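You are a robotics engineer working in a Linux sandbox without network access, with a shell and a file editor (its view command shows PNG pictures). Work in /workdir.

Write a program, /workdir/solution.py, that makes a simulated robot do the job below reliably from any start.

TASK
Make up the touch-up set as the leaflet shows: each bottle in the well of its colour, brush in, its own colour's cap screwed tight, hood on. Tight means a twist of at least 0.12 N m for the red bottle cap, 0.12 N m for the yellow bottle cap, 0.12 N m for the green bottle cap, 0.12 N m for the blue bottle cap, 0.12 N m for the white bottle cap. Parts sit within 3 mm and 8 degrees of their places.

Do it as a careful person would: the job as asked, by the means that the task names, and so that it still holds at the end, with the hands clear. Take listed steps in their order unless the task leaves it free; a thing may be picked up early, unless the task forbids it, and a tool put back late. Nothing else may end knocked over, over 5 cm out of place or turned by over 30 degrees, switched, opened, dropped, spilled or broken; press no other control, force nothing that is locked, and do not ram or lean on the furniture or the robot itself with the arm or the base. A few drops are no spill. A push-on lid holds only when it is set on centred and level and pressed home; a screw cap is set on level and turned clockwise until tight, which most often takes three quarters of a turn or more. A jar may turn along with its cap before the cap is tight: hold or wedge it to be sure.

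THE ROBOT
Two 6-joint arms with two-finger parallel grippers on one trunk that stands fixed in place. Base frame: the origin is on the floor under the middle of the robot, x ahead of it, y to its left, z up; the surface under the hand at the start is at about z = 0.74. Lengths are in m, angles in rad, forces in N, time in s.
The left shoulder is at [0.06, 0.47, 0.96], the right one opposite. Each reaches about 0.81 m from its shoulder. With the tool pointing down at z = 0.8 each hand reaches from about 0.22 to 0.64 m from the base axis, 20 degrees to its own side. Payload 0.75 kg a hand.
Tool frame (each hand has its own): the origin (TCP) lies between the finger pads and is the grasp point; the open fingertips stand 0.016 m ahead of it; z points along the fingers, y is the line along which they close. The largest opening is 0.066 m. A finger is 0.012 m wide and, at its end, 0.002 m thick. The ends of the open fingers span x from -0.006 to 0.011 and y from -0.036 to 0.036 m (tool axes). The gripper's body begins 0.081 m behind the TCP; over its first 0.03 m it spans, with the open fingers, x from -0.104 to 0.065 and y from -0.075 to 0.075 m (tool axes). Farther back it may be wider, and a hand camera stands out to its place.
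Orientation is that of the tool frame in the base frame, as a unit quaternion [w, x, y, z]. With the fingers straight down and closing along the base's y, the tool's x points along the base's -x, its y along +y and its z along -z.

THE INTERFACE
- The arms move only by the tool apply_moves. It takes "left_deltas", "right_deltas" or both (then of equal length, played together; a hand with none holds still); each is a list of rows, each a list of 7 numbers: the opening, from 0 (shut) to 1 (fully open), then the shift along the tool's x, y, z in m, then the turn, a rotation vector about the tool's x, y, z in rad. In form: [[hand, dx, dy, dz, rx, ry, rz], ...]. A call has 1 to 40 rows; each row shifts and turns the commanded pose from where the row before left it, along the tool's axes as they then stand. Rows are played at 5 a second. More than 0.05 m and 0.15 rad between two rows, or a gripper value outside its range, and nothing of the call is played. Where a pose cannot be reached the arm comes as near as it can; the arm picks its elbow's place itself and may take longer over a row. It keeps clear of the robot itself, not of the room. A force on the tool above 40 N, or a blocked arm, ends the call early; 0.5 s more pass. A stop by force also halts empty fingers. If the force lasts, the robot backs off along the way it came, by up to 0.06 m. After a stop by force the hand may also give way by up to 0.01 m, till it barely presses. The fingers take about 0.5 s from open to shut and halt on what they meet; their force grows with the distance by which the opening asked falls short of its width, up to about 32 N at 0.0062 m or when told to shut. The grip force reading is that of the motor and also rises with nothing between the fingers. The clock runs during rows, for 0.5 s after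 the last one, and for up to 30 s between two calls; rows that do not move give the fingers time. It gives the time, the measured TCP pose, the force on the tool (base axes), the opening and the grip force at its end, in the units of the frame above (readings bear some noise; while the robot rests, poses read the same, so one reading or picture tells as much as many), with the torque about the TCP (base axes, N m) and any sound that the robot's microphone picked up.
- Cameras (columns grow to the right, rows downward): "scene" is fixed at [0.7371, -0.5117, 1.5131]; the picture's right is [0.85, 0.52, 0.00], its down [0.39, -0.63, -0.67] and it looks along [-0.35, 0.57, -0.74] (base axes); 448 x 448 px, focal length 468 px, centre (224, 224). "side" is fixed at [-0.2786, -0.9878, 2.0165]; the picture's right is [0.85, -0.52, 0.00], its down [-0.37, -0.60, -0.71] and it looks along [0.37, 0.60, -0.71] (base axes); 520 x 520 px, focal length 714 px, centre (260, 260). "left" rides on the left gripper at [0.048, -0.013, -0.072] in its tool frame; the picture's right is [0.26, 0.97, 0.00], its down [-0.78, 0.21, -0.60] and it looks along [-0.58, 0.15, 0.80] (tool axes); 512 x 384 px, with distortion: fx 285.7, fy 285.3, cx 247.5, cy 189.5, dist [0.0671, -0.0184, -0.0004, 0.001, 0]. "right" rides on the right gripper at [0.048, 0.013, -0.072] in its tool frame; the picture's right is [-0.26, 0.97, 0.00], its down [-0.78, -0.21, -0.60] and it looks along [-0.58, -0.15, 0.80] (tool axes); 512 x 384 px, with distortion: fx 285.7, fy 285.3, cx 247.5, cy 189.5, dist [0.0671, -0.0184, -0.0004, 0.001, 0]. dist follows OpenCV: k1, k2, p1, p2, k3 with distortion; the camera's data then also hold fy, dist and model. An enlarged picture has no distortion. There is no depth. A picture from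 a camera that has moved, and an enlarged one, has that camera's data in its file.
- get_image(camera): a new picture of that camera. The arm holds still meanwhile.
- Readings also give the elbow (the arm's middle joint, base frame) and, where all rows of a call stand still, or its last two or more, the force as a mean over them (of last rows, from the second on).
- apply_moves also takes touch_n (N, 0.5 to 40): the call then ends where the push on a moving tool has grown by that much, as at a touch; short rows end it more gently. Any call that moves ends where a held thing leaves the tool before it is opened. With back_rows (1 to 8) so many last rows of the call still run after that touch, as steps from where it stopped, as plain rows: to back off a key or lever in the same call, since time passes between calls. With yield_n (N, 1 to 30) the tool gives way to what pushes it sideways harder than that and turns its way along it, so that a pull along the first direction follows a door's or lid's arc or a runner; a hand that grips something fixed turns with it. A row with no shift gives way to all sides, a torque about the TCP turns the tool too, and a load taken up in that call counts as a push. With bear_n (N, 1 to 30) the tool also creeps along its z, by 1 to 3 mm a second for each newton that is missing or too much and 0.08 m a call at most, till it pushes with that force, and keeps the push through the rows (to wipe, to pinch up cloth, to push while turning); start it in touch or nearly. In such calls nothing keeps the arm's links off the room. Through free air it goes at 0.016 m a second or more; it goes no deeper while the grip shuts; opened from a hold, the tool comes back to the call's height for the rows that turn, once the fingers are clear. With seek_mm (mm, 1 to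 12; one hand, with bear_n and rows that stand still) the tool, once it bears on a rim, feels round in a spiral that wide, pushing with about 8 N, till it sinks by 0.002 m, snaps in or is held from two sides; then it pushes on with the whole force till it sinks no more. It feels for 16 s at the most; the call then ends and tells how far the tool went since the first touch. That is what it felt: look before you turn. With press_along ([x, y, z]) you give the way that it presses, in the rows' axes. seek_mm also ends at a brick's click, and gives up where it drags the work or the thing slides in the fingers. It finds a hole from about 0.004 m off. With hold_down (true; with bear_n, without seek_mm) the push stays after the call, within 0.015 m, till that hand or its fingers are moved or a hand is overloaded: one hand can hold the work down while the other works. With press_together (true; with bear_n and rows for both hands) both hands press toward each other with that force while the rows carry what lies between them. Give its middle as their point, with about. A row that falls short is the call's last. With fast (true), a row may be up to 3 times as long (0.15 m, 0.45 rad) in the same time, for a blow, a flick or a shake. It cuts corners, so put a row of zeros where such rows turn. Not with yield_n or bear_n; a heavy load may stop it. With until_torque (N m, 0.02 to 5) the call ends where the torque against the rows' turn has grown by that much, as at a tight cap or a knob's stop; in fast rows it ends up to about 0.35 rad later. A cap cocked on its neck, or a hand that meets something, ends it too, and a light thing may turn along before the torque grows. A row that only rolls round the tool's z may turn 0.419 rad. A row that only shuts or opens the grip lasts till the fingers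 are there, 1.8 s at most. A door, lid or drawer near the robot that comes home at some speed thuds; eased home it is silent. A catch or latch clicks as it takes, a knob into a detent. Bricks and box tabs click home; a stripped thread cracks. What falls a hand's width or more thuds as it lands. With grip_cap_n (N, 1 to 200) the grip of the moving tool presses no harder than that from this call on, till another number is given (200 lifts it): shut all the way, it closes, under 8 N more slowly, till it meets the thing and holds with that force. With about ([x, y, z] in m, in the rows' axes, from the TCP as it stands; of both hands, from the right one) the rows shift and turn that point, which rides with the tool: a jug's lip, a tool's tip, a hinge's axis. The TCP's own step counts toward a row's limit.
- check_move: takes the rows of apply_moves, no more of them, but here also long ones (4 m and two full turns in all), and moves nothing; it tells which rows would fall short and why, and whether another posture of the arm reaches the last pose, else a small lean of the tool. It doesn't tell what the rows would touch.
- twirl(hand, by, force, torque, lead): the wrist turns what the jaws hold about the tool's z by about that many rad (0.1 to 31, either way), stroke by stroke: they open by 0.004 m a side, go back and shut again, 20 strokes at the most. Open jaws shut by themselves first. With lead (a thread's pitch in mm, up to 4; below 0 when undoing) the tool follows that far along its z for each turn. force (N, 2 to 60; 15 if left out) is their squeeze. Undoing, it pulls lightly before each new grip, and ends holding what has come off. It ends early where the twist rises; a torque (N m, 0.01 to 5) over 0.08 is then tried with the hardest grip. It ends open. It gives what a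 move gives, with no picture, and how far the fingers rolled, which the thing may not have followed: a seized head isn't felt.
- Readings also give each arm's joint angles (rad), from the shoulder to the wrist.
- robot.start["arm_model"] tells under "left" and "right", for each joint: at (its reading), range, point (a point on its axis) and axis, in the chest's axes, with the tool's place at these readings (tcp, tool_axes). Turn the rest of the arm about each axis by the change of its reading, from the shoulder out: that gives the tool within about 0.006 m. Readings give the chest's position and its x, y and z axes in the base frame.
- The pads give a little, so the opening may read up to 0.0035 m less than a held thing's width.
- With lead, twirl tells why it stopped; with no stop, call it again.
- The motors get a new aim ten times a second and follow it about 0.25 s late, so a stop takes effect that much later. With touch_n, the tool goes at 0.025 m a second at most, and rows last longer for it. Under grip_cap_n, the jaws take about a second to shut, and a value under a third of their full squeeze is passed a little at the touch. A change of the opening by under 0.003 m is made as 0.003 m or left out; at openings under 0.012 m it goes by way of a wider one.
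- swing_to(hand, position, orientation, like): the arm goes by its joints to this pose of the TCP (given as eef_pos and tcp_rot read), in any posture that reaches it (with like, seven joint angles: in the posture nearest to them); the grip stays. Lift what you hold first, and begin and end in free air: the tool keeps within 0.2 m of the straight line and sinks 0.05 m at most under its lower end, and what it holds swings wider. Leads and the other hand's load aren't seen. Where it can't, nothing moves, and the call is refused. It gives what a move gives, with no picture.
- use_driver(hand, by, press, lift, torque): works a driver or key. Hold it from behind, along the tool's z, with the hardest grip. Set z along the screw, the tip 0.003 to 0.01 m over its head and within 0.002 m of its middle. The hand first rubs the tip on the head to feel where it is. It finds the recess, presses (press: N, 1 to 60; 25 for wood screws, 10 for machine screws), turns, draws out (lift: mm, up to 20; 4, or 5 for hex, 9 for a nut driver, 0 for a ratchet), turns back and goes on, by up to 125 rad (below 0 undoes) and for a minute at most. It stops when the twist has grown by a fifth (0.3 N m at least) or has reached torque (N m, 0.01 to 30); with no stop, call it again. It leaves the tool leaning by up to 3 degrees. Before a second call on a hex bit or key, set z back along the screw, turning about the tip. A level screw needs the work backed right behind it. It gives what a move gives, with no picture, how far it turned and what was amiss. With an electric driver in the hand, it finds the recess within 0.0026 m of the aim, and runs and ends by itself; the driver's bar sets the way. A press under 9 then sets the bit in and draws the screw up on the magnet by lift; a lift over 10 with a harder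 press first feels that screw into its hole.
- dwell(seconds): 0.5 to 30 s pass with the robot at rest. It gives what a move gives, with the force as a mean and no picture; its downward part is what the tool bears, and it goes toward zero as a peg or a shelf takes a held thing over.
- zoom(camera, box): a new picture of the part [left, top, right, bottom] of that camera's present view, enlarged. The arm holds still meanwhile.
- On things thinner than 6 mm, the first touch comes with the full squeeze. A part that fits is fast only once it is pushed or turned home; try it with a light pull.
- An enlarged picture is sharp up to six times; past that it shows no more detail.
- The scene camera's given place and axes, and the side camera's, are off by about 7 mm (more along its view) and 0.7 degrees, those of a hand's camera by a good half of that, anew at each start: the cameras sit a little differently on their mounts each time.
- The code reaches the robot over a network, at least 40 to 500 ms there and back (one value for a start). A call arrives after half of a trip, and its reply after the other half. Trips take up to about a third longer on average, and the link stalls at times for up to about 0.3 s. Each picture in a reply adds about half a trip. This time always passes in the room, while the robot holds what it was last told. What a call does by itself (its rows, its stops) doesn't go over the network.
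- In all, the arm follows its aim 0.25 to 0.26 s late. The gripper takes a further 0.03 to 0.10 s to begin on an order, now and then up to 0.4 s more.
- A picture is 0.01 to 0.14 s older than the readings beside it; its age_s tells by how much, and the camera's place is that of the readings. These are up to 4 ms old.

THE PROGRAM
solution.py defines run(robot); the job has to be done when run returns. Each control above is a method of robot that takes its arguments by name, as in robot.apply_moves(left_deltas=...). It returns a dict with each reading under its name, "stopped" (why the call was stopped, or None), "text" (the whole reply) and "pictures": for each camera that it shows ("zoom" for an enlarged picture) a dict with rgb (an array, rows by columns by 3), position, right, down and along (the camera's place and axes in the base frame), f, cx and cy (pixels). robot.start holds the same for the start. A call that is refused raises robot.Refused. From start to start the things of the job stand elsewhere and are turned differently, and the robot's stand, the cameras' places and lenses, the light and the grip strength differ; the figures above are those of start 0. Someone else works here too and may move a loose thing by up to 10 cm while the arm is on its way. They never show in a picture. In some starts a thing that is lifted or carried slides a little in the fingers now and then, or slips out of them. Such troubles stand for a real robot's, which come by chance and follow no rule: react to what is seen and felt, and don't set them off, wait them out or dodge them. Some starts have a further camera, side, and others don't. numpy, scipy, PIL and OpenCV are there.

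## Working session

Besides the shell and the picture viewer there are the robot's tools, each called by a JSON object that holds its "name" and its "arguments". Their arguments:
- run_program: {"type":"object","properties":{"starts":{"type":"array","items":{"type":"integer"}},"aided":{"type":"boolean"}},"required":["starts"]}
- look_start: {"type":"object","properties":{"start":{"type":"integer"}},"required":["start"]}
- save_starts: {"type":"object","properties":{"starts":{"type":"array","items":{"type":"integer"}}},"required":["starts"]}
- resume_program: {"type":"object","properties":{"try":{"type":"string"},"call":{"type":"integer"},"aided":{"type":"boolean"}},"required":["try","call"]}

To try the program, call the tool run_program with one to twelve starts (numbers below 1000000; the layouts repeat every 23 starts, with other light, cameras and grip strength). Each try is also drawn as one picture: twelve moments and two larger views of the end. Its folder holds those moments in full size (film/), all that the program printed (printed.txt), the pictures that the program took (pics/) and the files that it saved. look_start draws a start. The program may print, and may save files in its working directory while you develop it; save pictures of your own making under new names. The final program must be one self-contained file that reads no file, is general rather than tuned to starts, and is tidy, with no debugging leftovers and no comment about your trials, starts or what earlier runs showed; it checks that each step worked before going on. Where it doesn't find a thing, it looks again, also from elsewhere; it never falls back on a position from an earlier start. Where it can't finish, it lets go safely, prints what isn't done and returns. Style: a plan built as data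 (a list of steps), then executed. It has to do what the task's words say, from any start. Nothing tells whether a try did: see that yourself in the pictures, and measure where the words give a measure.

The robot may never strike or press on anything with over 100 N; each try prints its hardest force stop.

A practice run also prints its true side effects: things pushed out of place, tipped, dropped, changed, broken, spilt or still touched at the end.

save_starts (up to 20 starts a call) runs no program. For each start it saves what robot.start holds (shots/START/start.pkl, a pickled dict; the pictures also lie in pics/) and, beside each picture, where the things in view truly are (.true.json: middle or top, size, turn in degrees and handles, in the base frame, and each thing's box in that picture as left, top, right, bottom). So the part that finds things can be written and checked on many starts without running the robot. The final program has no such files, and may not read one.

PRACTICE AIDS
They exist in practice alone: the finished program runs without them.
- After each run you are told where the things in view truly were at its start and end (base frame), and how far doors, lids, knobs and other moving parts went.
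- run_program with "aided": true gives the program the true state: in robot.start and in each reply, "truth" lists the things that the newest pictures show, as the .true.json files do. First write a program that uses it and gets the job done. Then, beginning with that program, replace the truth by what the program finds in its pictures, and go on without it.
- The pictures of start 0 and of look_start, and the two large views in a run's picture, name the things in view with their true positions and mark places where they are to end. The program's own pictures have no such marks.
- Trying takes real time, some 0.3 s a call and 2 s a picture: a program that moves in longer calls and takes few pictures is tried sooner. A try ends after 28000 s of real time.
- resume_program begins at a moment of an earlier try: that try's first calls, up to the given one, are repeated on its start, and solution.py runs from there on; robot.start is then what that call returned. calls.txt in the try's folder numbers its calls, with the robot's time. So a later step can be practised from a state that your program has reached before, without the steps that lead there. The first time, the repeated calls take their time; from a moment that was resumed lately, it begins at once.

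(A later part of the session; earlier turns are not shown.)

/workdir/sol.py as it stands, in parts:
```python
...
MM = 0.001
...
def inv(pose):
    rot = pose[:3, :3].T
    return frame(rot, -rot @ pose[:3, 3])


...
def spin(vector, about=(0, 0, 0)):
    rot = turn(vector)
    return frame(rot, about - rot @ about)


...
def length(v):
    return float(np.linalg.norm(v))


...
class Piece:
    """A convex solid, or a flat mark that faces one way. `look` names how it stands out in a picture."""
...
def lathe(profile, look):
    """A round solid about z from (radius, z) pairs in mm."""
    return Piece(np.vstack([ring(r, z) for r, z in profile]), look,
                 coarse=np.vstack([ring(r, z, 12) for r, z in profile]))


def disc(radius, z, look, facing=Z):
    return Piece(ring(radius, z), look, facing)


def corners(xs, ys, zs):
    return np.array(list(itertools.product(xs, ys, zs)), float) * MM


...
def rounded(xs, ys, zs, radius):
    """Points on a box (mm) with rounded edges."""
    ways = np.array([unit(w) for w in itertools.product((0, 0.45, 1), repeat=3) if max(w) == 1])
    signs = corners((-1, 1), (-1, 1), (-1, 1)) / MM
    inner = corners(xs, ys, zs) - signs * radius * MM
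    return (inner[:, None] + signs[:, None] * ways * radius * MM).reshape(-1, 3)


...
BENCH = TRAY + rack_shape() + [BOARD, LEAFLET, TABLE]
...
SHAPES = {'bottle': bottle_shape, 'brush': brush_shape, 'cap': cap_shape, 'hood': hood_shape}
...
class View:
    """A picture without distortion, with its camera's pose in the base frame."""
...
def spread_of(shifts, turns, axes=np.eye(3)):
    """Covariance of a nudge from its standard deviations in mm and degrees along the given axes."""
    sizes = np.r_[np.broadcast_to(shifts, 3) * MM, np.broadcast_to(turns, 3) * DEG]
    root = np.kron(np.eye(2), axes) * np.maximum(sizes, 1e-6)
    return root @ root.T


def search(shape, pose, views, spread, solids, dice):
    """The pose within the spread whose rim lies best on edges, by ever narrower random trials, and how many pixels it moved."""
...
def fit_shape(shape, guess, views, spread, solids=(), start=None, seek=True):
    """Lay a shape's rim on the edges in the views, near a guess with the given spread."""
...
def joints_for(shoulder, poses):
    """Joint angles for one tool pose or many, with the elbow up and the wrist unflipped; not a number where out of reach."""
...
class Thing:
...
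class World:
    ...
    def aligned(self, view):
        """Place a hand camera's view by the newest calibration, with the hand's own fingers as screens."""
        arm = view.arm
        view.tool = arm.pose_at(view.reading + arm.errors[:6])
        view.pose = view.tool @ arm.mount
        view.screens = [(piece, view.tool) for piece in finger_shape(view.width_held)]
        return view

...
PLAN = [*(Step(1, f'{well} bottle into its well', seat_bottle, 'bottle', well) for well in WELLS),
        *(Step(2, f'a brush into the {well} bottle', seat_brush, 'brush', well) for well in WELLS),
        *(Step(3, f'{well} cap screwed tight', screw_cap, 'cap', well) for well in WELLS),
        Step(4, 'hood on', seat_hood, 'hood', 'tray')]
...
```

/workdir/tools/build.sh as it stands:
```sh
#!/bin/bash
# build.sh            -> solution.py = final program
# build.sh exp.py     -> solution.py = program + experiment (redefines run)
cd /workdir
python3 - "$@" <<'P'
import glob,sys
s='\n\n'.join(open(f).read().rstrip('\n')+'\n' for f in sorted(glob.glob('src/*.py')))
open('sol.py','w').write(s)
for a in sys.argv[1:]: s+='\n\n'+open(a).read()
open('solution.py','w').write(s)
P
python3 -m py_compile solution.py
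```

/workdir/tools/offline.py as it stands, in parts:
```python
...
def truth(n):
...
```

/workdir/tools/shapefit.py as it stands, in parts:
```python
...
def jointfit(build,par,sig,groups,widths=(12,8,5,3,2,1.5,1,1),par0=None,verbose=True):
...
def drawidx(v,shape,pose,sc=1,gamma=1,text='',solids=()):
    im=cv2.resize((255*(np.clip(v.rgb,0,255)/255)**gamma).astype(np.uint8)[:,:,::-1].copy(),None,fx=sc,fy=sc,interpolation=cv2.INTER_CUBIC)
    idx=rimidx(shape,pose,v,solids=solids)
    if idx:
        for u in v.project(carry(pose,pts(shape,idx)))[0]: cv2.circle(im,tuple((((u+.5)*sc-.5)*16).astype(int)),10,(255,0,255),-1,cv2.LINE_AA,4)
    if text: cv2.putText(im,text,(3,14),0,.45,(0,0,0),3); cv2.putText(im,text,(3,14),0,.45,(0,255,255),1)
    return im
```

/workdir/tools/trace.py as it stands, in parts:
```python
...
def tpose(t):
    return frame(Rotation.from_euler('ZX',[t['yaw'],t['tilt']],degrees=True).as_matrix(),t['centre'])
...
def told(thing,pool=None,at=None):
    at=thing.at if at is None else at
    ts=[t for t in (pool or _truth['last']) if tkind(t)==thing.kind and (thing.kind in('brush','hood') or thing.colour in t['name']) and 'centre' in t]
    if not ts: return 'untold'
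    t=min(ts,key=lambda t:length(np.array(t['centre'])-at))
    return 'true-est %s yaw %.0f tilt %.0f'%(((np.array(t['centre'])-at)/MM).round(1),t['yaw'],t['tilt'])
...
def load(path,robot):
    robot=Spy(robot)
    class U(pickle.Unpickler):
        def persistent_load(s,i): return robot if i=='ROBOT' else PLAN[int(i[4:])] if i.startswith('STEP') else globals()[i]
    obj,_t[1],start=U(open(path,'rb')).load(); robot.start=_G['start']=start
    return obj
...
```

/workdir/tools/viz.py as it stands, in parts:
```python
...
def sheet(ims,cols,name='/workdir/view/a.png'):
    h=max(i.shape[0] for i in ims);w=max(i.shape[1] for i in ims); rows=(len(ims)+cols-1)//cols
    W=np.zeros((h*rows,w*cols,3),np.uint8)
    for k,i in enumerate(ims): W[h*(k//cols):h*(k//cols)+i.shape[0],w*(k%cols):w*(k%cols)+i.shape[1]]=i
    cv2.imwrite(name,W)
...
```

```bash
cd /workdir && for s in 18 0 5 6; do tail -2 runs/022_start$s/log.txt; ls runs/022_start$s/pics | wc -l; done; free -m; nproc; df -h /workdir | tail -1; grep -n "pic" runs/022_start18/log.txt | sed -n 30,150p | cut -c1-190
```

```text
[695 1388s cpu171] pic 156 locate hood 0.79 118 0.72 [ 0.4  0.2  0.1  0.   0.2 -1. ] | true-est [ 2.6 -1.4 -0.1] yaw -90 tilt 0
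[696 1394s cpu171] END
370
[926 1674s cpu234] stroke 15 total 804 w 24.3 T [ 0.02 -0.19 -0.05] F [-8.6 -6.5 -2.2] off [-0.4 -0.8  2. ]
[930 1680s cpu234] END
654
[990 1928s cpu389]     hood None [511. 149. 880.] axis [-0.17 -0.78 -0.6 ] true-est [  9.  -24.8 -50.6] yaw -89 tilt 17
[991 1943s cpu389] END
638
[1017 1673s cpu162] pic 210 locate hood 1.00 124 1.00 [ 0.3  0.9 -1.1  0.1 -0.2  0.7] | true-est [-1.9  7.3  1.1] yaw -90 tilt 0
[1018 1680s cpu162] END
496
               total        used        free      shared  buff/cache   available
Mem:            3984         296        3752          13         119        3688
Swap:              0           0           0
2
/dev/vda        252G  5.3G   76G   7% /
79:[98 172s cpu25] pic 30 tray 0.88 129 0.87
83:[104 180s cpu25] pic 31 locate green bottle 0.76 119 0.69 [-0.3 -0.4 -0.1 -0.1 -0.  -0.3] | true-est [ 3.2 -1.6  0.1] yaw -90 tilt 0
88:[110 186s cpu25] pic 32 locate blue bottle 0.98 160 0.97 [-0.8  0.2 -1.   0.2 -0.1 -1.6] | true-est [ 5.  -2.4  1. ] yaw 172 tilt 0
91:[116 197s cpu26] pic 33 load blue bottle 0.94 159 1 [-0.1 -0.   0.2  0.8  0.2 -0.1] | true-est [ 3.1 -0.5  0.7] yaw -90 tilt 2
92:[117 197s cpu26] pic 34 tray 0.77 114 0.76
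96:[121 202s cpu26] pic 35 load blue bottle 0.90 157 1 [-0.1  0.1  0.4  0.   0.5  0.3] | true-est [ 3.1 -0.1  1.5] yaw -90 tilt 1
100:[127 209s cpu26] pic 36 locate blue bottle 0.87 160 0.80 [ 1.3  0.2 -0.   0.   0.1  0. ] | true-est [ 3.1 -0.3  0. ] yaw -90 tilt 0
105:[129 214s cpu26] pic 37 locate yellow bottle 0.88 158 0.80 [-0.7 -0.6 -1.2 -0.  -0.3 -1.7] | true-est [ 4.3 -1.4  0.9] yaw 165 tilt 0
108:[135 223s cpu27] pic 38 load yellow bottle 0.76 148 1 [-0.7  0.1 -0.1  0.1 -0.3 -0.1] | true-est [ 3.2 -1.8  1.4] yaw -90 tilt 0
109:[136 223s cpu27] pic 39 tray 0.77 69 0.71
113:[142 230s cpu27] pic 40 locate yellow bottle 0.75 133 0.71 [ 1.  -0.6 -0.5  0.1  0.1 -0. ] | true-est [ 2.9 -1.6  0.5] yaw -90 tilt 0
120:[144 239s cpu33] pic 41 locate white bottle 0.81 128 0.56 [ 0.8 -0.2 -1.3  0.1 -0.1 -0. ] | true-est [ 3.4 -1.6  1.1] yaw 70 tilt 0
123:[150 251s cpu33] pic 42 load white bottle 0.50 146 2 [-0.1  0.1 -0.6 -0.3  0.8  0.1] | true-est [ 3.1 -1.6  1.1] yaw -90 tilt 1
124:[151 251s cpu33] pic 43 tray 0.00 0 0.00
128:[157 259s cpu33] pic 44 locate white bottle 0.71 92 0.68 [ 1.2  0.4 -0.4  0.2  0.1  0.2] | true-est [ 3.9 -1.6  0.4] yaw -90 tilt 0
134:[161 264s cpu34] pic 45 locate red bottle 0.74 159 0.56 [ 1.1 -0.6 -0.9 -0.  -0.1  1.7] | true-est [ 2.8 -1.6  0.8] yaw -169 tilt 0
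137:[167 273s cpu34] pic 46 load red bottle 0.74 138 1 [-2.7  0.  -0.1  0.1 -0.7 -0.2] | true-est [ 3.8 -2.3  1.5] yaw -90 tilt 0
138:[168 273s cpu35] pic 47 tray 0.75 85 0.70
142:[174 281s cpu35] pic 48 locate red bottle 0.79 135 0.74 [ 1.1  0.8 -0.3 -0.2 -0.1  0.3] | true-est [ 2.8 -2.2  0.3] yaw -90 tilt 0
155:[177 317s cpu63] pic 49 locate brush 0.80 101 0.74 [-3.5  2.3  0.4 -0.4 -0.8 -0. ] | true-est [ 4.  -1.9  0.2] yaw -109 tilt 90
158:[183 330s cpu64] pic 50 load brush 0.75 75 1 [-0.   0.3  1.2  0.  -0.2  0.1] | true-est [ 4.8 -1.8  1.5] yaw 124 tilt 0
159:[184 330s cpu64] pic 51 tray 1.00 12 1.00
163:[190 337s cpu64] pic 52 locate brush 0.92 43 0.87 [-1.5  0.3 -0.5 -0.1 -0.  -0.4] | true-est [ 5.7 -0.9  0.8] yaw 123 tilt 0
170:[193 359s cpu75] pic 53 locate brush 0.93 97 0.86 [-4.8 -3.4 -1.5 -2.5  1.7 -0.6] | true-est [ 4.1 -0.5  0.3] yaw -35 tilt 90
172:[195 361s cpu75] pic 54 locate brush 0.97 96 0.92 [-0.1  0.5 -0.2 -0.   0.   0. ] | true-est [ 4.2 -1.   0.4] yaw -35 tilt 90
175:[201 374s cpu75] pic 55 load brush 0.81 66 1 [-0.7  0.5 -1.6 -0.5 -2.4 -1. ] | true-est [ 2.3 -1.1 -1. ] yaw 91 tilt 2
176:[202 374s cpu76] pic 56 tray 0.96 14 0.92
180:[208 382s cpu76] pic 57 locate brush 0.65 70 0.56 [ 1.7 -1.3  1.1 -0.   0.   0.2] | true-est [ 1.4 -1.  -0.8] yaw 90 tilt 0
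189:[211 419s cpu102] pic 58 locate brush 0.90 97 0.82 [-2.7  4.3 -0.4  0.4  0.9  0.1] | true-est [ 4.1 -1.6  0.5] yaw -131 tilt 90
193:[218 433s cpu102] pic 59 load brush 0.74 72 1 [-0.6  0.3  1.1  0.1 -0.3  0.1] | true-est [ 5.1 -1.   2.2] yaw 120 tilt 0
194:[219 433s cpu103] pic 60 tray 1.00 14 1.00
198:[225 442s cpu103] pic 61 locate brush 0.86 59 0.78 [-2.7  1.2 -0.3  0.  -0.  -0.2] | true-est [ 5.6 -0.8  0.6] yaw 120 tilt 0
203:[227 466s cpu123] pic 62 locate brush 0.95 105 0.86 [ 5.8 -1.5  0.   0.   0.4  0.5] | true-est [ 4.1 -1.8 -0.2] yaw 57 tilt 90
205:[230 483s cpu130] pic 63 locate brush 0.97 108 0.94 [-0.3 -0.3 -0.  -0.4 -0.5 -0. ] | true-est [ 4.4 -1.5 -0.1] yaw 57 tilt 90
208:[236 490s cpu130] pic 64 load brush 0.73 93 1 [-0.5  0.1  0.  -0.  -0.4 -0. ] | true-est [ 3.3 -1.9  0.2] yaw 0 tilt 90
211:[243 504s cpu130] pic 65 locate brush 0.96 103 0.92 [ 2.   3.9 -2.5 -8.4 -0.5  2.7] | true-est [ 3.9 -2.3  0.5] yaw -2 tilt 82
213:[245 506s cpu131] pic 66 locate brush 0.94 104 0.87 [ 0.1 -0.5  0.2 -0.1 -0.1 -0. ] | true-est [ 3.8 -1.8  0.4] yaw -2 tilt 82
216:[251 518s cpu131] pic 67 load brush 0.78 74 1 [ 1.4  0.2 -0.2  0.  -0.4  0.1] | true-est [ 3.2 -0.3  1.9] yaw 158 tilt 1
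217:[252 518s cpu131] pic 68 tray 0.90 53 0.83
221:[258 526s cpu131] pic 69 locate brush 0.85 45 0.78 [-0.1 -0.8 -0.3  0.  -0.   0. ] | true-est [ 4.  -0.8  0.6] yaw 157 tilt 0
225:[261 546s cpu141] pic 70 locate brush 0.97 126 0.94 [ 1.  -2.7 -2.4  0.8 -7.  -1.8] | true-est [ 3.  -1.6  0.2] yaw 100 tilt 82
228:[267 555s cpu142] pic 71 load brush 0.73 91 1 [-2.6 -0.2 -1.6 -0.1  0.6  0.6] | true-est [ 4.1 -2.2  1.1] yaw -150 tilt 89
231:[273 564s cpu142] pic 72 locate brush 0.86 96 0.76 [-0.1  0.8 -0.7  0.  -0.   0.3] | true-est [ 4.6 -2.4  0.8] yaw -150 tilt 90
234:[279 576s cpu142] pic 73 load brush 0.74 65 1 [-2.6  0.2 -1.4 -0.3 -0.2 -0.5] | true-est [ 3.4 -0.8 -1. ] yaw 27 tilt 1
235:[280 576s cpu143] pic 74 tray 0.76 81 0.72
239:[286 585s cpu143] pic 75 locate brush 0.68 71 0.56 [ 0.7 -2.5  0.8  0.  -0.1  0.6] | true-est [ 3.1 -0.7 -0.5] yaw 26 tilt 0
245:[289 593s cpu144] pic 76 locate green cap 0.86 85 0.74 [ 1.5  1.2 -1.5 -0.3  0.1 -2.1] | true-est [ 2.2 -3.5  1.1] yaw 75 tilt 0
248:[295 602s cpu144] pic 77 load green cap 0.87 76 1 [ 0.1 -0.  -0.5  0.  -0.4 -0. ] | true-est [ 2.7 -2.5  0.8] yaw 42 tilt 1
249:[296 602s cpu144] pic 78 tray 0.95 42 0.93
254:[303 611s cpu144] pic 79 locate green cap 0.84 83 0.70 [ 4.   3.1  1.9  0.1 -0.5 -0. ] | true-est [ 0.2 -3.7  3.1] yaw 38 tilt 0
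255:[303 611s cpu144] pic 80 locate green cap 0.86 100 0.81 [ 2.2  1.9 -1.1 -0.1  0.2  0.3] | true-est [ 2.  -2.5  1.1] yaw 38 tilt 0
256:[306 620s cpu145] pic 81 locate green cap 0.74 101 0.62 [ 0.7 -0.4 -0.   0.  -0.2 -0.2] | true-est [ 1.3 -2.1  1.2] yaw 38 tilt 0
271:[349 727s cpu146] pic 82 locate blue cap 1.00 61 1.00 [ 2.4 -1.  -1.9  0.1  0.3  1.5] | true-est [ 1.6 -1.3  1.5] yaw 114 tilt 0
274:[355 735s cpu146] pic 83 load blue cap 0.98 78 1 [-0.3 -0.  -0.2  0.1 -0.1 -0.1] | true-est [ 1.8 -2.1  1.3] yaw 138 tilt 0
275:[356 735s cpu146] pic 84 tray 0.92 62 0.90
279:[362 742s cpu146] pic 85 locate blue cap 0.49 76 0.37 [ 2.   3.9  0.7  0.2 -0.1 -0.2] | true-est [ 0.1 -3.1  4.3] yaw 138 tilt 0
280:[362 742s cpu146] pic 86 locate blue cap 0.86 97 0.81 [ 0.1  2.1 -1.1 -0.   0.2  0.3] | true-est [ 2.  -1.4  1.1] yaw 138 tilt 0
281:[364 746s cpu146] pic 87 locate blue cap 0.90 89 0.86 [-1.5  1.9  0.2 -0.2 -0.2  0.5] | true-est [ 3.5 -3.3  1. ] yaw 138 tilt 0
295:[401 839s cpu147] pic 88 locate yellow cap 0.68 71 0.19 [ 1.8 -2.2 -0.9  0.1 -0.2 -1.3] | true-est [ 1.8 -0.1  0.4] yaw -90 tilt 0
298:[407 849s cpu148] pic 89 load yellow cap 0.97 80 1 [ 0.3 -0.1  0.7  0.5  0.5 -0.4] | true-est [ 2.8 -2.7  0.6] yaw -3 tilt 1
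299:[408 849s cpu148] pic 90 tray 0.00 0 0.00
304:[413 856s cpu148] pic 91 load yellow cap 0.97 80 1 [ 0.  0. -0. -0. -0. -0.] | true-est [ 2.7 -2.9  0.9] yaw -4 tilt 0
308:[417 860s cpu148] pic 92 load yellow cap 0.99 79 1 [-0.1  0.  -0.1 -0.4  0.2  0.3] | true-est [ 2.3 -2.9  0.3] yaw -4 tilt 1
312:[423 867s cpu148] pic 93 locate yellow cap 0.59 88 0.48 [ 3.9  5.4  2.5  0.2 -0.3  0.3] | true-est [ 0.  -5.   2.5] yaw -4 tilt 0
313:[423 867s cpu148] pic 94 locate yellow cap 0.95 106 0.90 [ 1.1  2.4 -0.3 -0.1  0.1  0.5] | true-est [ 2.8 -2.   0.3] yaw -4 tilt 0
314:[426 876s cpu149] pic 95 locate yellow cap 0.80 93 0.78 [-0.1 -0.6 -1.2 -0.  -0.1  0.2] | true-est [ 2.9 -1.4  1.5] yaw -4 tilt 0
324:[456 957s cpu149] pic 96 locate white cap 0.88 66 0.76 [ 0.6 -0.8 -0.8  0.2 -0.1 -0.6] | true-est [ 2.4 -1.4  0.3] yaw -178 tilt 0
327:[462 965s cpu150] pic 97 load white cap 0.67 71 2 [ 0.2 -0.   1.  -0.1  0.4  0. ] | true-est [ 2.1 -2.3  1. ] yaw -146 tilt 0
328:[463 965s cpu150] pic 98 tray 0.81 79 0.70
332:[469 974s cpu150] pic 99 locate white cap 0.43 82 0.33 [ 3.3  2.5  0.4 -0.  -0.   0.1] | true-est [ 0.7 -4.1  4.5] yaw -146 tilt 0
333:[469 974s cpu150] pic 100 locate white cap 0.85 94 0.77 [ 1.2  0.7 -0.6  0.1 -0.1  0.3] | true-est [ 2.7 -2.4  0.6] yaw -146 tilt 0
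334:[471 977s cpu150] pic 101 locate white cap 0.84 97 0.77 [-1.1  1.5 -0.4  0.   0.1 -0.2] | true-est [ 3.8 -3.8  1. ] yaw -146 tilt 0
345:[505 1072s cpu151] pic 102 locate red cap 1.00 67 1.00 [ 0.9 -2.8 -1.  -0.  -0.1 -0.7] | true-est [2.9 0.5 0.6] yaw -7 tilt 0
348:[511 1080s cpu151] pic 103 load red cap 0.99 68 1 [-1.4  0.2 -2.1  0.1 -0.6 -0. ] | true-est [2.9 0.2 1.4] yaw -5 tilt 0
349:[512 1080s cpu151] pic 104 tray 0.94 37 0.95
353:[516 1085s cpu152] pic 105 load red cap 1.00 69 1 [ 0.  -0.  -0.1 -0.1 -3.   0.1] | true-est [ 2.7 -0.2  1.5] yaw -4 tilt 2
358:[521 1090s cpu152] pic 106 load red cap 0.99 69 1 [ 0.  0. -0.  0.  0.  0.] | true-est [2.7 0.1 1.4] yaw -4 tilt 1
362:[525 1094s cpu152] pic 107 load red cap 0.98 69 1 [-0.   0.  -0.   0.2  0.3 -0.1] | true-est [ 3.4 -0.3  1.5] yaw -4 tilt 1
366:[529 1098s cpu152] pic 108 load red cap 0.99 69 1 [ 0. -0. -0.  0. -0.  0.] | true-est [ 2.7 -0.9  1.3] yaw -4 tilt 1
370:[533 1102s cpu152] pic 109 load red cap 0.98 69 1 [-0.  0.  0.  0.  0.  0.] | true-est [ 3.1 -0.4  1.3] yaw -4 tilt 1
374:[537 1106s cpu152] pic 110 load red cap 0.99 67 1 [-0.   0.  -0.   0.3  0.9 -0.1] | true-est [ 2.8 -0.6  1.1] yaw -4 tilt 1
377:[540 1108s cpu152] pic 111 load red cap 0.99 67 1 [ 0. -0. -0.  0.  0. -0.] | true-est [3.3 0.  0.9] yaw -4 tilt 1
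380:[543 1111s cpu152] pic 112 load red cap 0.96 67 1 [-0. -0.  0.  0. -0. -0.] | true-est [ 3.  -0.3  0.8] yaw -4 tilt 1
384:[547 1115s cpu152] pic 113 load red cap 0.96 67 1 [-0. -0.  0.  0.  0. -0.] | true-est [3.1 0.1 1.4] yaw -4 tilt 0
389:[552 1121s cpu152] pic 114 load red cap 0.99 67 1 [ 0. -0. -0. -0. -0. -0.] | true-est [ 2.6 -0.4  1.7] yaw -4 tilt 0
391:[556 1127s cpu152] pic 115 load red cap 1.00 66 1 [ 0.   0.   0.1 -0.   0.1  0. ] | true-est [3.2 0.6 1. ] yaw -4 tilt 1
393:[567 1145s cpu153] pic 116 locate red bottle 0.76 117 0.65 [ 1.   0.8 -0.2 -0.   0.1 -0.4] | true-est [ 3.2 -1.   0.3] yaw -90 tilt 0
394:[567 1145s cpu153] pic 117 locate red cap 0.29 131 0.21 [-3.9 -2.5 -0.2  0.  -0.1  0. ] | true-est [ -99.9 -266.5  -58.7] yaw -4 tilt 0
395:[567 1145s cpu153] pic 118 locate red cap 0.26 166 0.22 [-4.5 -4.6 -0.2  0.  -0.   0.1] | true-est [ -99.3 -264.5  -63.8] yaw -4 tilt 0
396:[567 1145s cpu153] pic 119 locate brush 0.96 73 0.93 [ 0.   1.5 -0.4  0.  -0.  -0.1] | true-est [ 3.2 -1.6  0.7] yaw 29 tilt 0
397:[569 1150s cpu153] pic 120 tray 0.89 79 0.88
398:[571 1152s cpu154] pic 121 tray 0.89 111 0.88
399:[573 1155s cpu154] pic 122 tray 0.91 59 0.76
400:[575 1158s cpu155] pic 123 tray 0.77 68 0.76
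401:[577 1160s cpu155] pic 124 tray 0.89 39 0.90
402:[579 1163s cpu155] pic 125 tray 0.81 72 0.77
403:[581 1166s cpu155] pic 126 tray 0.96 29 0.91
404:[583 1172s cpu155] pic 127 tray 0.00 0 0.00
405:[585 1176s cpu156] pic 128 tray 0.67 103 0.63
406:[587 1180s cpu156] pic 129 tray 0.92 49 0.90
407:[590 1187s cpu156] pic 130 tray 0.83 76 0.75
408:[592 1189s cpu157] pic 131 tray 0.86 50 0.83
409:[594 1193s cpu157] pic 132 tray 0.63 90 0.58
410:[596 1200s cpu158] pic 133 tray 0.77 89 0.71
411:[598 1202s cpu158] pic 134 tray 0.81 46 0.77
412:[600 1205s cpu159] pic 135 tray 0.79 78 0.75
413:[602 1209s cpu159] pic 136 tray 1.00 8 1.00
414:[604 1215s cpu159] pic 137 tray 0.00 0 0.00
415:[606 1219s cpu159] pic 138 tray 0.00 0 0.00
416:[608 1222s cpu159] pic 139 tray 0.90 54 0.87
417:[610 1225s cpu160] pic 140 fixed 0.91 81
418:[614 1225s cpu160] pic 141 fixed 0.90 129
441:[619 1238s cpu166] pic 142 locate red cap 1.00 67 1.00 [ 0.4 -2.6 -0.9 -0.  -0.1 -1.5] | true-est [3.8 1.4 0.5] yaw -4 tilt 0
444:[625 1246s cpu167] pic 143 load red cap 1.00 79 1 [-1.6  0.3 -2.  -0.7 -0.6  0.4] | true-est [3.3 0.4 1.5] yaw -4 tilt 2
445:[626 1246s cpu167] pic 144 tray 0.75 52 0.71
450:[631 1253s cpu167] pic 145 load red cap 1.00 79 1 [ 0.  -0.  -0.1  0.  -0.  -0. ] | true-est [ 3.4 -0.4  0.8] yaw -4 tilt 1
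454:[635 1257s cpu167] pic 146 load red cap 1.00 79 1 [-0.  -0.  -0.   0.1  0.  -0. ] | true-est [ 3.3 -0.1  1.3] yaw -4 tilt 1
457:[638 1260s cpu167] pic 147 load red cap 1.00 79 1 [-0.  -0.   0.   0.1  0.  -0. ] | true-est [ 3.8 -0.5  1.6] yaw -4 tilt 0
462:[643 1265s cpu168] pic 148 load red cap 0.99 79 1 [ 0.   0.  -0.  -0.  -0.1  0. ] | true-est [ 3.2 -0.4  1.2] yaw -4 tilt 0
466:[647 1269s cpu168] pic 149 load red cap 1.00 77 1 [-0.  -0.  -0.   0.1  0.1 -0. ] | true-est [ 3.8 -0.5  1.5] yaw -4 tilt 0
469:[652 1274s cpu168] pic 150 locate red cap 0.75 102 0.53 [-0.3 -2.5  2.9 -0.3 -0.1  0.4] | true-est [3.5 0.4 2.2] yaw -4 tilt 0
```

```bash
cd /workdir && cat tools/viz.py tools/recs.py tools/loads.py; ls runs/022_start18/pics | head -20; cat runs/022_start18/pics/100_zoom.json 2>/dev/null; ls runs/022_start18/ck
```

```text
import sys; sys.path.insert(0,'/workdir')
import numpy as np, cv2, sol
np.set_printoptions(precision=4,suppress=True,linewidth=200)
def draw(view,items,sc=1.5,solids=(),text='',count=400):
    im=cv2.resize(np.clip(view.rgb,0,255).astype(np.uint8)[:,:,::-1].copy(),None,fx=sc,fy=sc,interpolation=cv2.INTER_CUBIC)
    for it in items:
        shape,pose=it[:2]; col=it[2] if len(it)>2 else (255,0,255)
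        P,N,L=sol.outline(shape,pose,view,solids,count)
        if not len(P): continue
        for u,n in zip(view.project(P)[0],N):
            t=np.array([n[1],-n[0]])
            a,b=[tuple((((u+s*t+.5)*sc-.5)*16).astype(int)) for s in(-.6,.6)]
            cv2.line(im,a,b,col,1,cv2.LINE_AA,4)
    if text: cv2.putText(im,text,(3,14),0,.45,(0,0,0),3); cv2.putText(im,text,(3,14),0,.45,(0,255,255),1)
    return im
def sheet(ims,cols,name='/workdir/view/a.png'):
    h=max(i.shape[0] for i in ims);w=max(i.shape[1] for i in ims); rows=(len(ims)+cols-1)//cols
    W=np.zeros((h*rows,w*cols,3),np.uint8)
    for k,i in enumerate(ims): W[h*(k//cols):h*(k//cols)+i.shape[0],w*(k%cols):w*(k%cols)+i.shape[1]]=i
    cv2.imwrite(name,W)
def load(path):
    import json
    p=json.load(open(path[:-4]+'.json')); p={k:(np.array(v) if isinstance(v,list) else v) for k,v in p.items()}
    p['rgb']=cv2.imread(path)[:,:,::-1].copy(); return p
def tpose(t):
    from scipy.spatial.transform import Rotation as R
    return sol.frame(R.from_euler('ZX',[t['yaw'],t['tilt']],degrees=True).as_matrix(),t['centre'])
def undist(p):
    if 'dist' not in p: return p
    K=np.array([[p['f'],0,p['cx']-.5],[0,p['fy'],p['cy']-.5],[0,0,1]]); K2=K.copy(); K2[1,1]=p['f']
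    return {**p,'rgb':cv2.undistort(p['rgb'],K,np.array(p['dist'],float),None,K2)}
# load survey records offline
import sys; sys.path.insert(0,'/workdir/tools')
from offline import *
import sol
def rec_of(s): return pickle.load(open(sorted(glob.glob(f'/workdir/runs/*_start{s}/rec.pkl'))[-1],'rb'))
def unpack(d,w=None):
    v=View.__new__(View); v.__dict__.update(d); v.rgb=d['rgb'].astype(np.float32); v.screens=[]
    if 'arm' in d and w: v.arm=w.arms[d['arm']]; w.aligned(v)
    return v
def sheet(ims,cols,out='/tmp/m.png',scale=1):
    ims=[cv2.resize(np.clip(i,0,255).astype(np.uint8),None,fx=scale,fy=scale,interpolation=cv2.INTER_AREA) for i in ims]
    h=max(i.shape[0] for i in ims); wd=max(i.shape[1] for i in ims); W=np.zeros((h*-(-len(ims)//cols),wd*cols,3),np.uint8)
    for k,i in enumerate(ims): W[k//cols*h:k//cols*h+i.shape[0],k%cols*wd:k%cols*wd+i.shape[1]]=i if i.ndim==3 else i[...,None]
    cv2.imwrite(out,W[:,:,::-1])
def things_of(r):
    out=[]
    for t in r['truth'][::-1]:
        n_=t['name']; kind='bottle' if 'touch-up bottle' in n_ else 'cap' if 'bottle cap' in n_ else 'brush' if 'brush insert' in n_ else 'hood' if 'hood' in n_ else None
        if kind is None: continue
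        P=tpose(t)
        if kind=='hood': P=P@spin(Z*np.pi/2)
        col=n_.split()[0] if kind in('bottle','cap') else 'dark' if kind=='hood' else 'white'
        if not any(o.kind==kind and (length(o.at-P[:3,3])<.008 or kind!='brush' and o.colour==col) for o in out): out.append(Thing(kind,col,P))
    return out
def setup(s):
    r=rec_of(s); f=Fake.__new__(Fake); f.start=r['start']; w=World(f)
    for k,a in w.arms.items(): a.errors=r['errors'][k]; a.reading=r['park'][k]; a.width=.05
    w.calibration.tray=r['tray']; T=r['tray']@inv(tray_of(s))
    true=things_of(r)
    for t in true: t.pose=T@t.pose
    hand=[unpack(d,w) for d in r['hand']]; fixed=[]
    arms=[so for a in w.arms.values() for so in a.solids()]
    for k,(cam,d) in enumerate(r['fixed']):
        v=unpack(d); v.screens=arms; v.name=cam
        if k%4==0:
            fit=fit_shape(BENCH,w.tray,[v],spread_of(14,.8)); fit=fit_shape(BENCH,w.tray,[v],spread_of(14,.8),start=fit.pose,seek=False)
            w.fixed_cameras[cam]=w.tray@inv(fit.pose)@v.pose; ok=fit.support>.6 and fit.count>50
        v.pose=w.fixed_cameras[cam]
        if ok: fixed.append(v)
    zooms=[]
    for cam,col,d in r['zooms']:
        v=unpack(d,w); v.name=cam
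        if cam in w.fixed_cameras: v.pose=w.fixed_cameras[cam]; v.screens=arms
        zooms.append((col,v))
    return w,true,hand,fixed,zooms
import sys,re,numpy as np
for f in sys.argv[1:]:
    for l in open(f):
        m=re.search(r'pic (\d+) (load|locate) ([a-z ]+) ([\d.]+) (\d+) ([\d.]+) \[(.*?)\] \| (.*)',l)
        if m:
            d=np.array(m[7].split(),float)
            if np.linalg.norm(d[:3])>(3.5 if m[2]=='load' else 5) or np.linalg.norm(d[3:])>(5 if m[2]=='load' else 9) or float(m[4])<.7: print(f.split('/')[1],l.strip()[:170])
000_left.json
000_left.png
000_right.json
000_right.png
000_scene.json
000_scene.png
000_side.json
000_side.png
005_zoom.json
005_zoom.png
007_zoom.json
007_zoom.png
012_zoom.json
012_zoom.png
014_zoom.json
014_zoom.png
015_zoom.json
015_zoom.png
018_zoom.json
018_zoom.png
{"position": [0.1646, -0.4696, 1.6538], "right": [0.9289, -0.3703, 0.0], "down": [-0.3162, -0.7932, -0.5205], "along": [0.1927, 0.4835, -0.8539], "f": 3359.8, "cx": 175.3, "cy": 984.5, "age_s": 0.086}0089.pkl
0108.pkl
0127.pkl
0142.pkl
0159.pkl
0174.pkl
0190.pkl
0208.pkl
0225.pkl
0258.pkl
0286.pkl
0346.pkl
0399.pkl
0453.pkl
0502.pkl
0617.pkl
0677.pkl
```

```bash
cd /workdir && cat > /tmp/d1.py <<'E'
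import sys; sys.path.insert(0,'/workdir/tools')
import re,pickle,glob,json
from shapefit import *
import sol,viz
class Step_: pass
def ck(path):
    class U(pickle.Unpickler):
        def persistent_load(s,i): return None if i=='ROBOT' else PLAN[int(i[4:])] if i.startswith('STEP') else getattr(sol,i)
    return U(open(path,'rb')).load()[0][0]
def truths(d):
    out={}; f=open(d+'/truth.pkl','rb')
    while True:
        try: n,t,tr=pickle.load(f); out[n]=tr
        except EOFError: return out
def tkind(t):
    n=t['name']; return 'bottle' if 'touch-up bottle' in n else 'cap' if 'cap' in n else 'brush' if 'brush' in n else 'hood' if 'hood' in n else None
def items(d):
    T=truths(d); cks=sorted(glob.glob(d+'/ck/*.pkl')); seen=set()
    for l in open(d+'/log.txt'):
        m=re.search(r'\[(\d+) .*pic (\d+) (load|locate) ([a-z ]+) ([\d.]+) (\d+) ([\d.]+) \[(.*?)\] \| true-est \[(.*?)\] yaw (\S+) tilt (\S+)',l)
        if not m: continue
        n=int(m[1]); name=m[4].split(); kind=name[-1]; col=name[0] if len(name)>1 else {'brush':'white','hood':'dark'}[kind]
        f=d+'/pics/%03d_zoom.png'%n
        if not glob.glob(f) or n not in T or n in seen: continue
        te=np.array(m[9].split(),float)*MM
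        if length(te)>.008 or float(m[5])<.55: continue
        ts=[t for t in T[n] if tkind(t)==kind and (kind in('brush','hood') or col in t['name']) and abs(t['yaw']-float(m[10]))<.6 and abs(t['tilt']-float(m[11]))<.6]
        if len(ts)!=1: continue
        seen.add(n)
        w=ck([c for c in cks if int(c[-8:-4])>=n][0] if int(cks[-1][-8:-4])>=n else cks[-1]); v=View(viz.load(f))
        best=None
        for a in w.arms.values():
            r=joints_for(a.mounting,v.told@inv(a.told_mount))
            if np.isfinite(r).all():
                pl=[p for p in PL[d] if p['n']<=n][-1]
                if pl['side']==a.side: best=a; a.reading=r; width=pl['w']
        if not best: continue
        v.arm,v.reading,v.width_held=best,best.reading,width; w.aligned(v)
        P=tpose(ts[0]); 
        if kind=='hood': P=P@spin(Z*np.pi/2)
        P0=P.copy(); P[:3,3]-=te
        th=Thing(kind,col,P); 
        yield dict(kind=kind,col=col,tag=m[3],view=v,pose=P,true=P0,te=te,sup=float(m[5]),pic=int(m[2]),d=d,solids=[(p,w.tray) for p in BENCH if p.planes is not None])
PL={}
out=[]
for s in (18,0,5,6):
    d=f'/workdir/runs/022_start{s}'; f=open(d+'/plays.pkl','rb'); PL[d]=[]
    while True:
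        try: PL[d].append(pickle.load(f))
        except EOFError: break
    for it in items(d):
        v=it['view']; v.rgb=v.rgb.astype(np.uint8); v.arm=None; out.append(it)
pickle.dump(out,open('/tmp/d1.pkl','wb'))
import collections
print(collections.Counter((o['kind'],o['tag']) for o in out))
for k in ('bottle','cap','brush','hood'):
    for tag in('load','locate'):
        o=[x for x in out if x['kind']==k and x['tag']==tag]
        if o: print(k,tag,'z',np.mean([x['te'][2] for x in o])/MM,'px/mm',np.median([x['view'].f*MM/length(x['view'].eye-x['pose'][:3,3]) for x in o]),'dist',np.median([length(x['view'].eye-x['pose'][:3,3]) for x in o]))
E
tools/build.sh; python3 /tmp/d1.py
```

```text
Counter({('bottle', 'locate'): 7, ('brush', 'locate'): 7, ('cap', 'locate'): 7, ('cap', 'load'): 6, ('brush', 'load'): 4, ('bottle', 'load'): 3, ('hood', 'locate'): 2, ('hood', 'load'): 1})
bottle load z 1.6666666666666667 px/mm 5.00807161678195 dist 0.12463879268585498
bottle locate z 0.5142857142857143 px/mm 3.4233306932044045 dist 0.17259467404731577
cap load z 1.1166666666666667 px/mm 4.122425351224881 dist 0.19295537691627823
cap locate z 0.742857142857143 px/mm 2.8095072857222645 dist 0.26982387728371915
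brush load z 0.525 px/mm 1.8946708770743474 dist 0.3068435292537345
brush locate z 0.14285714285714288 px/mm 2.0641760855455384 dist 0.2996403128992493
hood load z 0.2 px/mm 3.2828029875902205 dist 0.17835368196426343
hood locate z 0.8 px/mm 1.4641633137058179 dist 0.3897198754329154
```

```bash
cd /workdir && head -30 runs/022_start18/calls.txt; grep -c . runs/022_start18/calls.txt; grep -n zoom runs/022_start18/calls.txt | tail -5; ls runs/022_start18/pics | tail -6; grep -c zoom runs/022_start18/calls.txt; ls runs/022_start18/pics | grep -c zoom.png
```

```text
1 0.8 s swing_to
2 4.1 s apply_moves
3 5.2 s apply_moves
4 5.3 s zoom
5 6.5 s apply_moves
6 6.7 s zoom
7 7.7 s swing_to
8 10.1 s apply_moves
9 11.4 s apply_moves
10 11.5 s zoom
11 12.7 s apply_moves
12 12.8 s zoom
13 13.2 s zoom
14 16.8 s apply_moves
15 17.0 s zoom
16 19.1 s apply_moves
17 19.2 s zoom
18 22.0 s apply_moves
19 22.1 s zoom
20 24.6 s apply_moves
21 24.8 s zoom
22 27.0 s apply_moves
23 27.1 s zoom
24 29.6 s apply_moves
25 29.8 s zoom
26 32.5 s apply_moves
27 32.6 s zoom
28 38.6 s apply_moves
29 38.7 s zoom
30 42.5 s apply_moves
696
654:654 1281.9 s zoom
680:680 1369.0 s zoom
686:686 1377.0 s zoom
687:687 1377.5 s zoom
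695:695 1388.2 s zoom
743_zoom.json
743_zoom.png
744_zoom.json
744_zoom.png
752_zoom.json
752_zoom.png
181
181
```

```bash
cd /workdir && python3 - <<'E'
s=open('/tmp/d1.py').read()
s=s.replace("seen=set()\n","seen=set()\n    calls=[int(l.split()[0]) for l in open(d+'/calls.txt') if 'zoom' in l]; files=dict(zip(calls,sorted(glob.glob(d+'/pics/*_zoom.png'),key=lambda f:int(f.split('/')[-1].split('_')[0]))))\n")
s=s.replace("f=d+'/pics/%03d_zoom.png'%n\n        if not glob.glob(f) or","f=files.get(n)\n        if not f or")
open('/tmp/d1.py','w').write(s)
E
python3 /tmp/d1.py
```

```text
Counter({('brush', 'locate'): 59, ('cap', 'load'): 53, ('cap', 'locate'): 48, ('bottle', 'locate'): 39, ('brush', 'load'): 28, ('bottle', 'load'): 21, ('hood', 'locate'): 4, ('hood', 'load'): 3})
bottle load z 1.561904761904762 px/mm 4.439645685580402 dist 0.09840789223720231
bottle locate z 0.7256410256410256 px/mm 4.154668765969648 dist 0.14129508930095575
cap load z 1.1584905660377358 px/mm 6.243537124641456 dist 0.09391356057388535
cap locate z 1.14375 px/mm 5.501233158362281 dist 0.13709820472210274
brush load z 0.27499999999999997 px/mm 6.185167493360286 dist 0.10517251848042965
brush locate z 0.018644067796610167 px/mm 5.2105230526431345 dist 0.146720769765826
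hood load z 1.2666666666666668 px/mm 2.323591467299378 dist 0.12592575076894988
hood locate z 0.55 px/mm 1.7160741514044697 dist 0.17060057025486194
```

```bash
cd /workdir && cat > /tmp/d2.py <<'E'
import sys; sys.path.insert(0,'/workdir/tools')
import pickle
from shapefit import *
import viz
D=pickle.load(open('/tmp/d1.pkl','rb'))
kind=sys.argv[1]
def cap(p,c): return [lathe([(p['r0'],-p['h']),(p['r1'],p['h']-p['ch']),(p['rt'],p['h'])],c),disc(p['rt'],p['h'],'edge'),disc(10.5,-p['h'],'dark',-Z)]
def bottle(p,c): return [Piece(rounded((-p['w'],p['w']),(-p['w'],p['w']),(-28.5,p['top']),p['rr']),c,coarse=corners((-15,15),(-15,15),(-28.5,18))),lathe([(p['rn'],p['top']),(p['rn'],p['h'])],'pale'),disc(p['rm'],p['h'],'dark')]
def brush(p,c): return [lathe([(p['rh'],p['h0']),(p['rh'],p['h']-p['ch']),(p['rh']-p['ch'],p['h'])],'white'),lathe([(2,p['p0']),(p['rp'],p['p1']),(p['rp'],p['h0'])],'white'),lathe([(p['rs'],p['t1']),(p['rs'],p['p0'])],'white'),lathe([(p['r0'],p['t0']),(p['r1'],p['tm']),(p['r1'],p['t1'])],'dark')]
def hood(p,c): return [Piece(rounded((-p['x'],p['x']),(-p['y'],p['y']),(p['z0'],49.5),p['rr']),'dark',coarse=corners((-7,7),(-25,25),(31.5,49.5)))]
par={'cap':dict(r0=13,r1=13,ch=1.5,rt=11.5,h=13.5),'bottle':dict(w=15,top=18.5,rr=3,rn=8.9,h=28.5,rm=5.6),'brush':dict(rh=8,h0=15,h=27,ch=1,p0=8,p1=12,rp=4,rs=2,t1=-15.6,t0=-26.7,tm=-22.5,r0=1,r1=2.4),'hood':dict(x=7,y=25,z0=31.5,rr=2.5)}[kind]
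G=[]
for o in D:
    if o['kind']!=kind: continue
    v=o['view']; v.rgb=v.rgb.astype(np.float32); sh=SHAPES[kind](o['col'])
    P=o['pose']
    if o['tag']=='load' or 1:
        f=fit_shape(sh,P,[v],spread_of(1.5,2),o['solids']); P=f.pose
    P0=P.copy(); P0[2,3]=o['true'][2,3]
    G.append(dict(views=[(v,o['col'])],pose=P,pose0=P0,spread=spread_of((2,2,.6),(1.5,1.5,2)),solids=o['solids'],o=o))
G=G[:70]
b=globals()[kind]
par=jointfit(b,par,{k:.7 for k in par},G,widths=(4,3,2,1.5,1.2,1))
print('z res',np.mean([g['pose0'][2,3]-g['pose'][2,3] for g in G])/MM)
G.sort(key=lambda g:g['o']['sup'])
viz.sheet([drawidx(g['views'][0][0],b(par,g['views'][0][1]),g['pose'],text='%.2f %.2f'%(g['o']['sup'],g.get('sup',0)),solids=g['solids']) for g in G[:6]],3,f'/workdir/view/{kind}.png')
E
for k in cap bottle brush hood; do python3 /tmp/d2.py $k | tail -4; done
```

```text
1 sup 0.871
{'r0': 12.83, 'r1': 12.83, 'ch': 1.58, 'rt': 11.33, 'h': 13.3}
sd {'r0': 0.02, 'r1': 0.02, 'ch': 0.04, 'rt': 0.02, 'h': 0.02}
z res 0.19113955851771827
1 sup 0.813
{'w': 14.95, 'top': 17.6, 'rr': 3.08, 'rn': 8.72, 'h': 27.75, 'rm': 5.55}
sd {'w': 0.03, 'top': 0.16, 'rr': 0.07, 'rn': 0.02, 'h': 0.16, 'rm': 0.02}
z res 0.019646471827698225
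1 sup 0.725
{'rh': 8.0, 'h0': 15.11, 'h': 27.09, 'ch': 1.05, 'p0': 8.1, 'p1': 12.17, 'rp': 4.03, 'rs': 2.0, 't1': -15.68, 't0': -26.57, 'tm': -22.56, 'r0': 1.01, 'r1': 2.37}
sd {'rh': 0.02, 'h0': 0.17, 'h': 0.19, 'ch': 0.12, 'p0': 0.24, 'p1': 0.26, 'rp': 0.06, 'rs': 0.01, 't1': 0.2, 't0': 0.26, 'tm': 0.25, 'r0': 0.11, 'r1': 0.02}
z res 0.011991376912277663
1 sup 0.844
{'x': 7.06, 'y': 24.84, 'z0': 31.67, 'rr': 3.12}
sd {'x': 0.13, 'y': 0.18, 'z0': 0.41, 'rr': 0.37}
z res 0.11678520142983333
```

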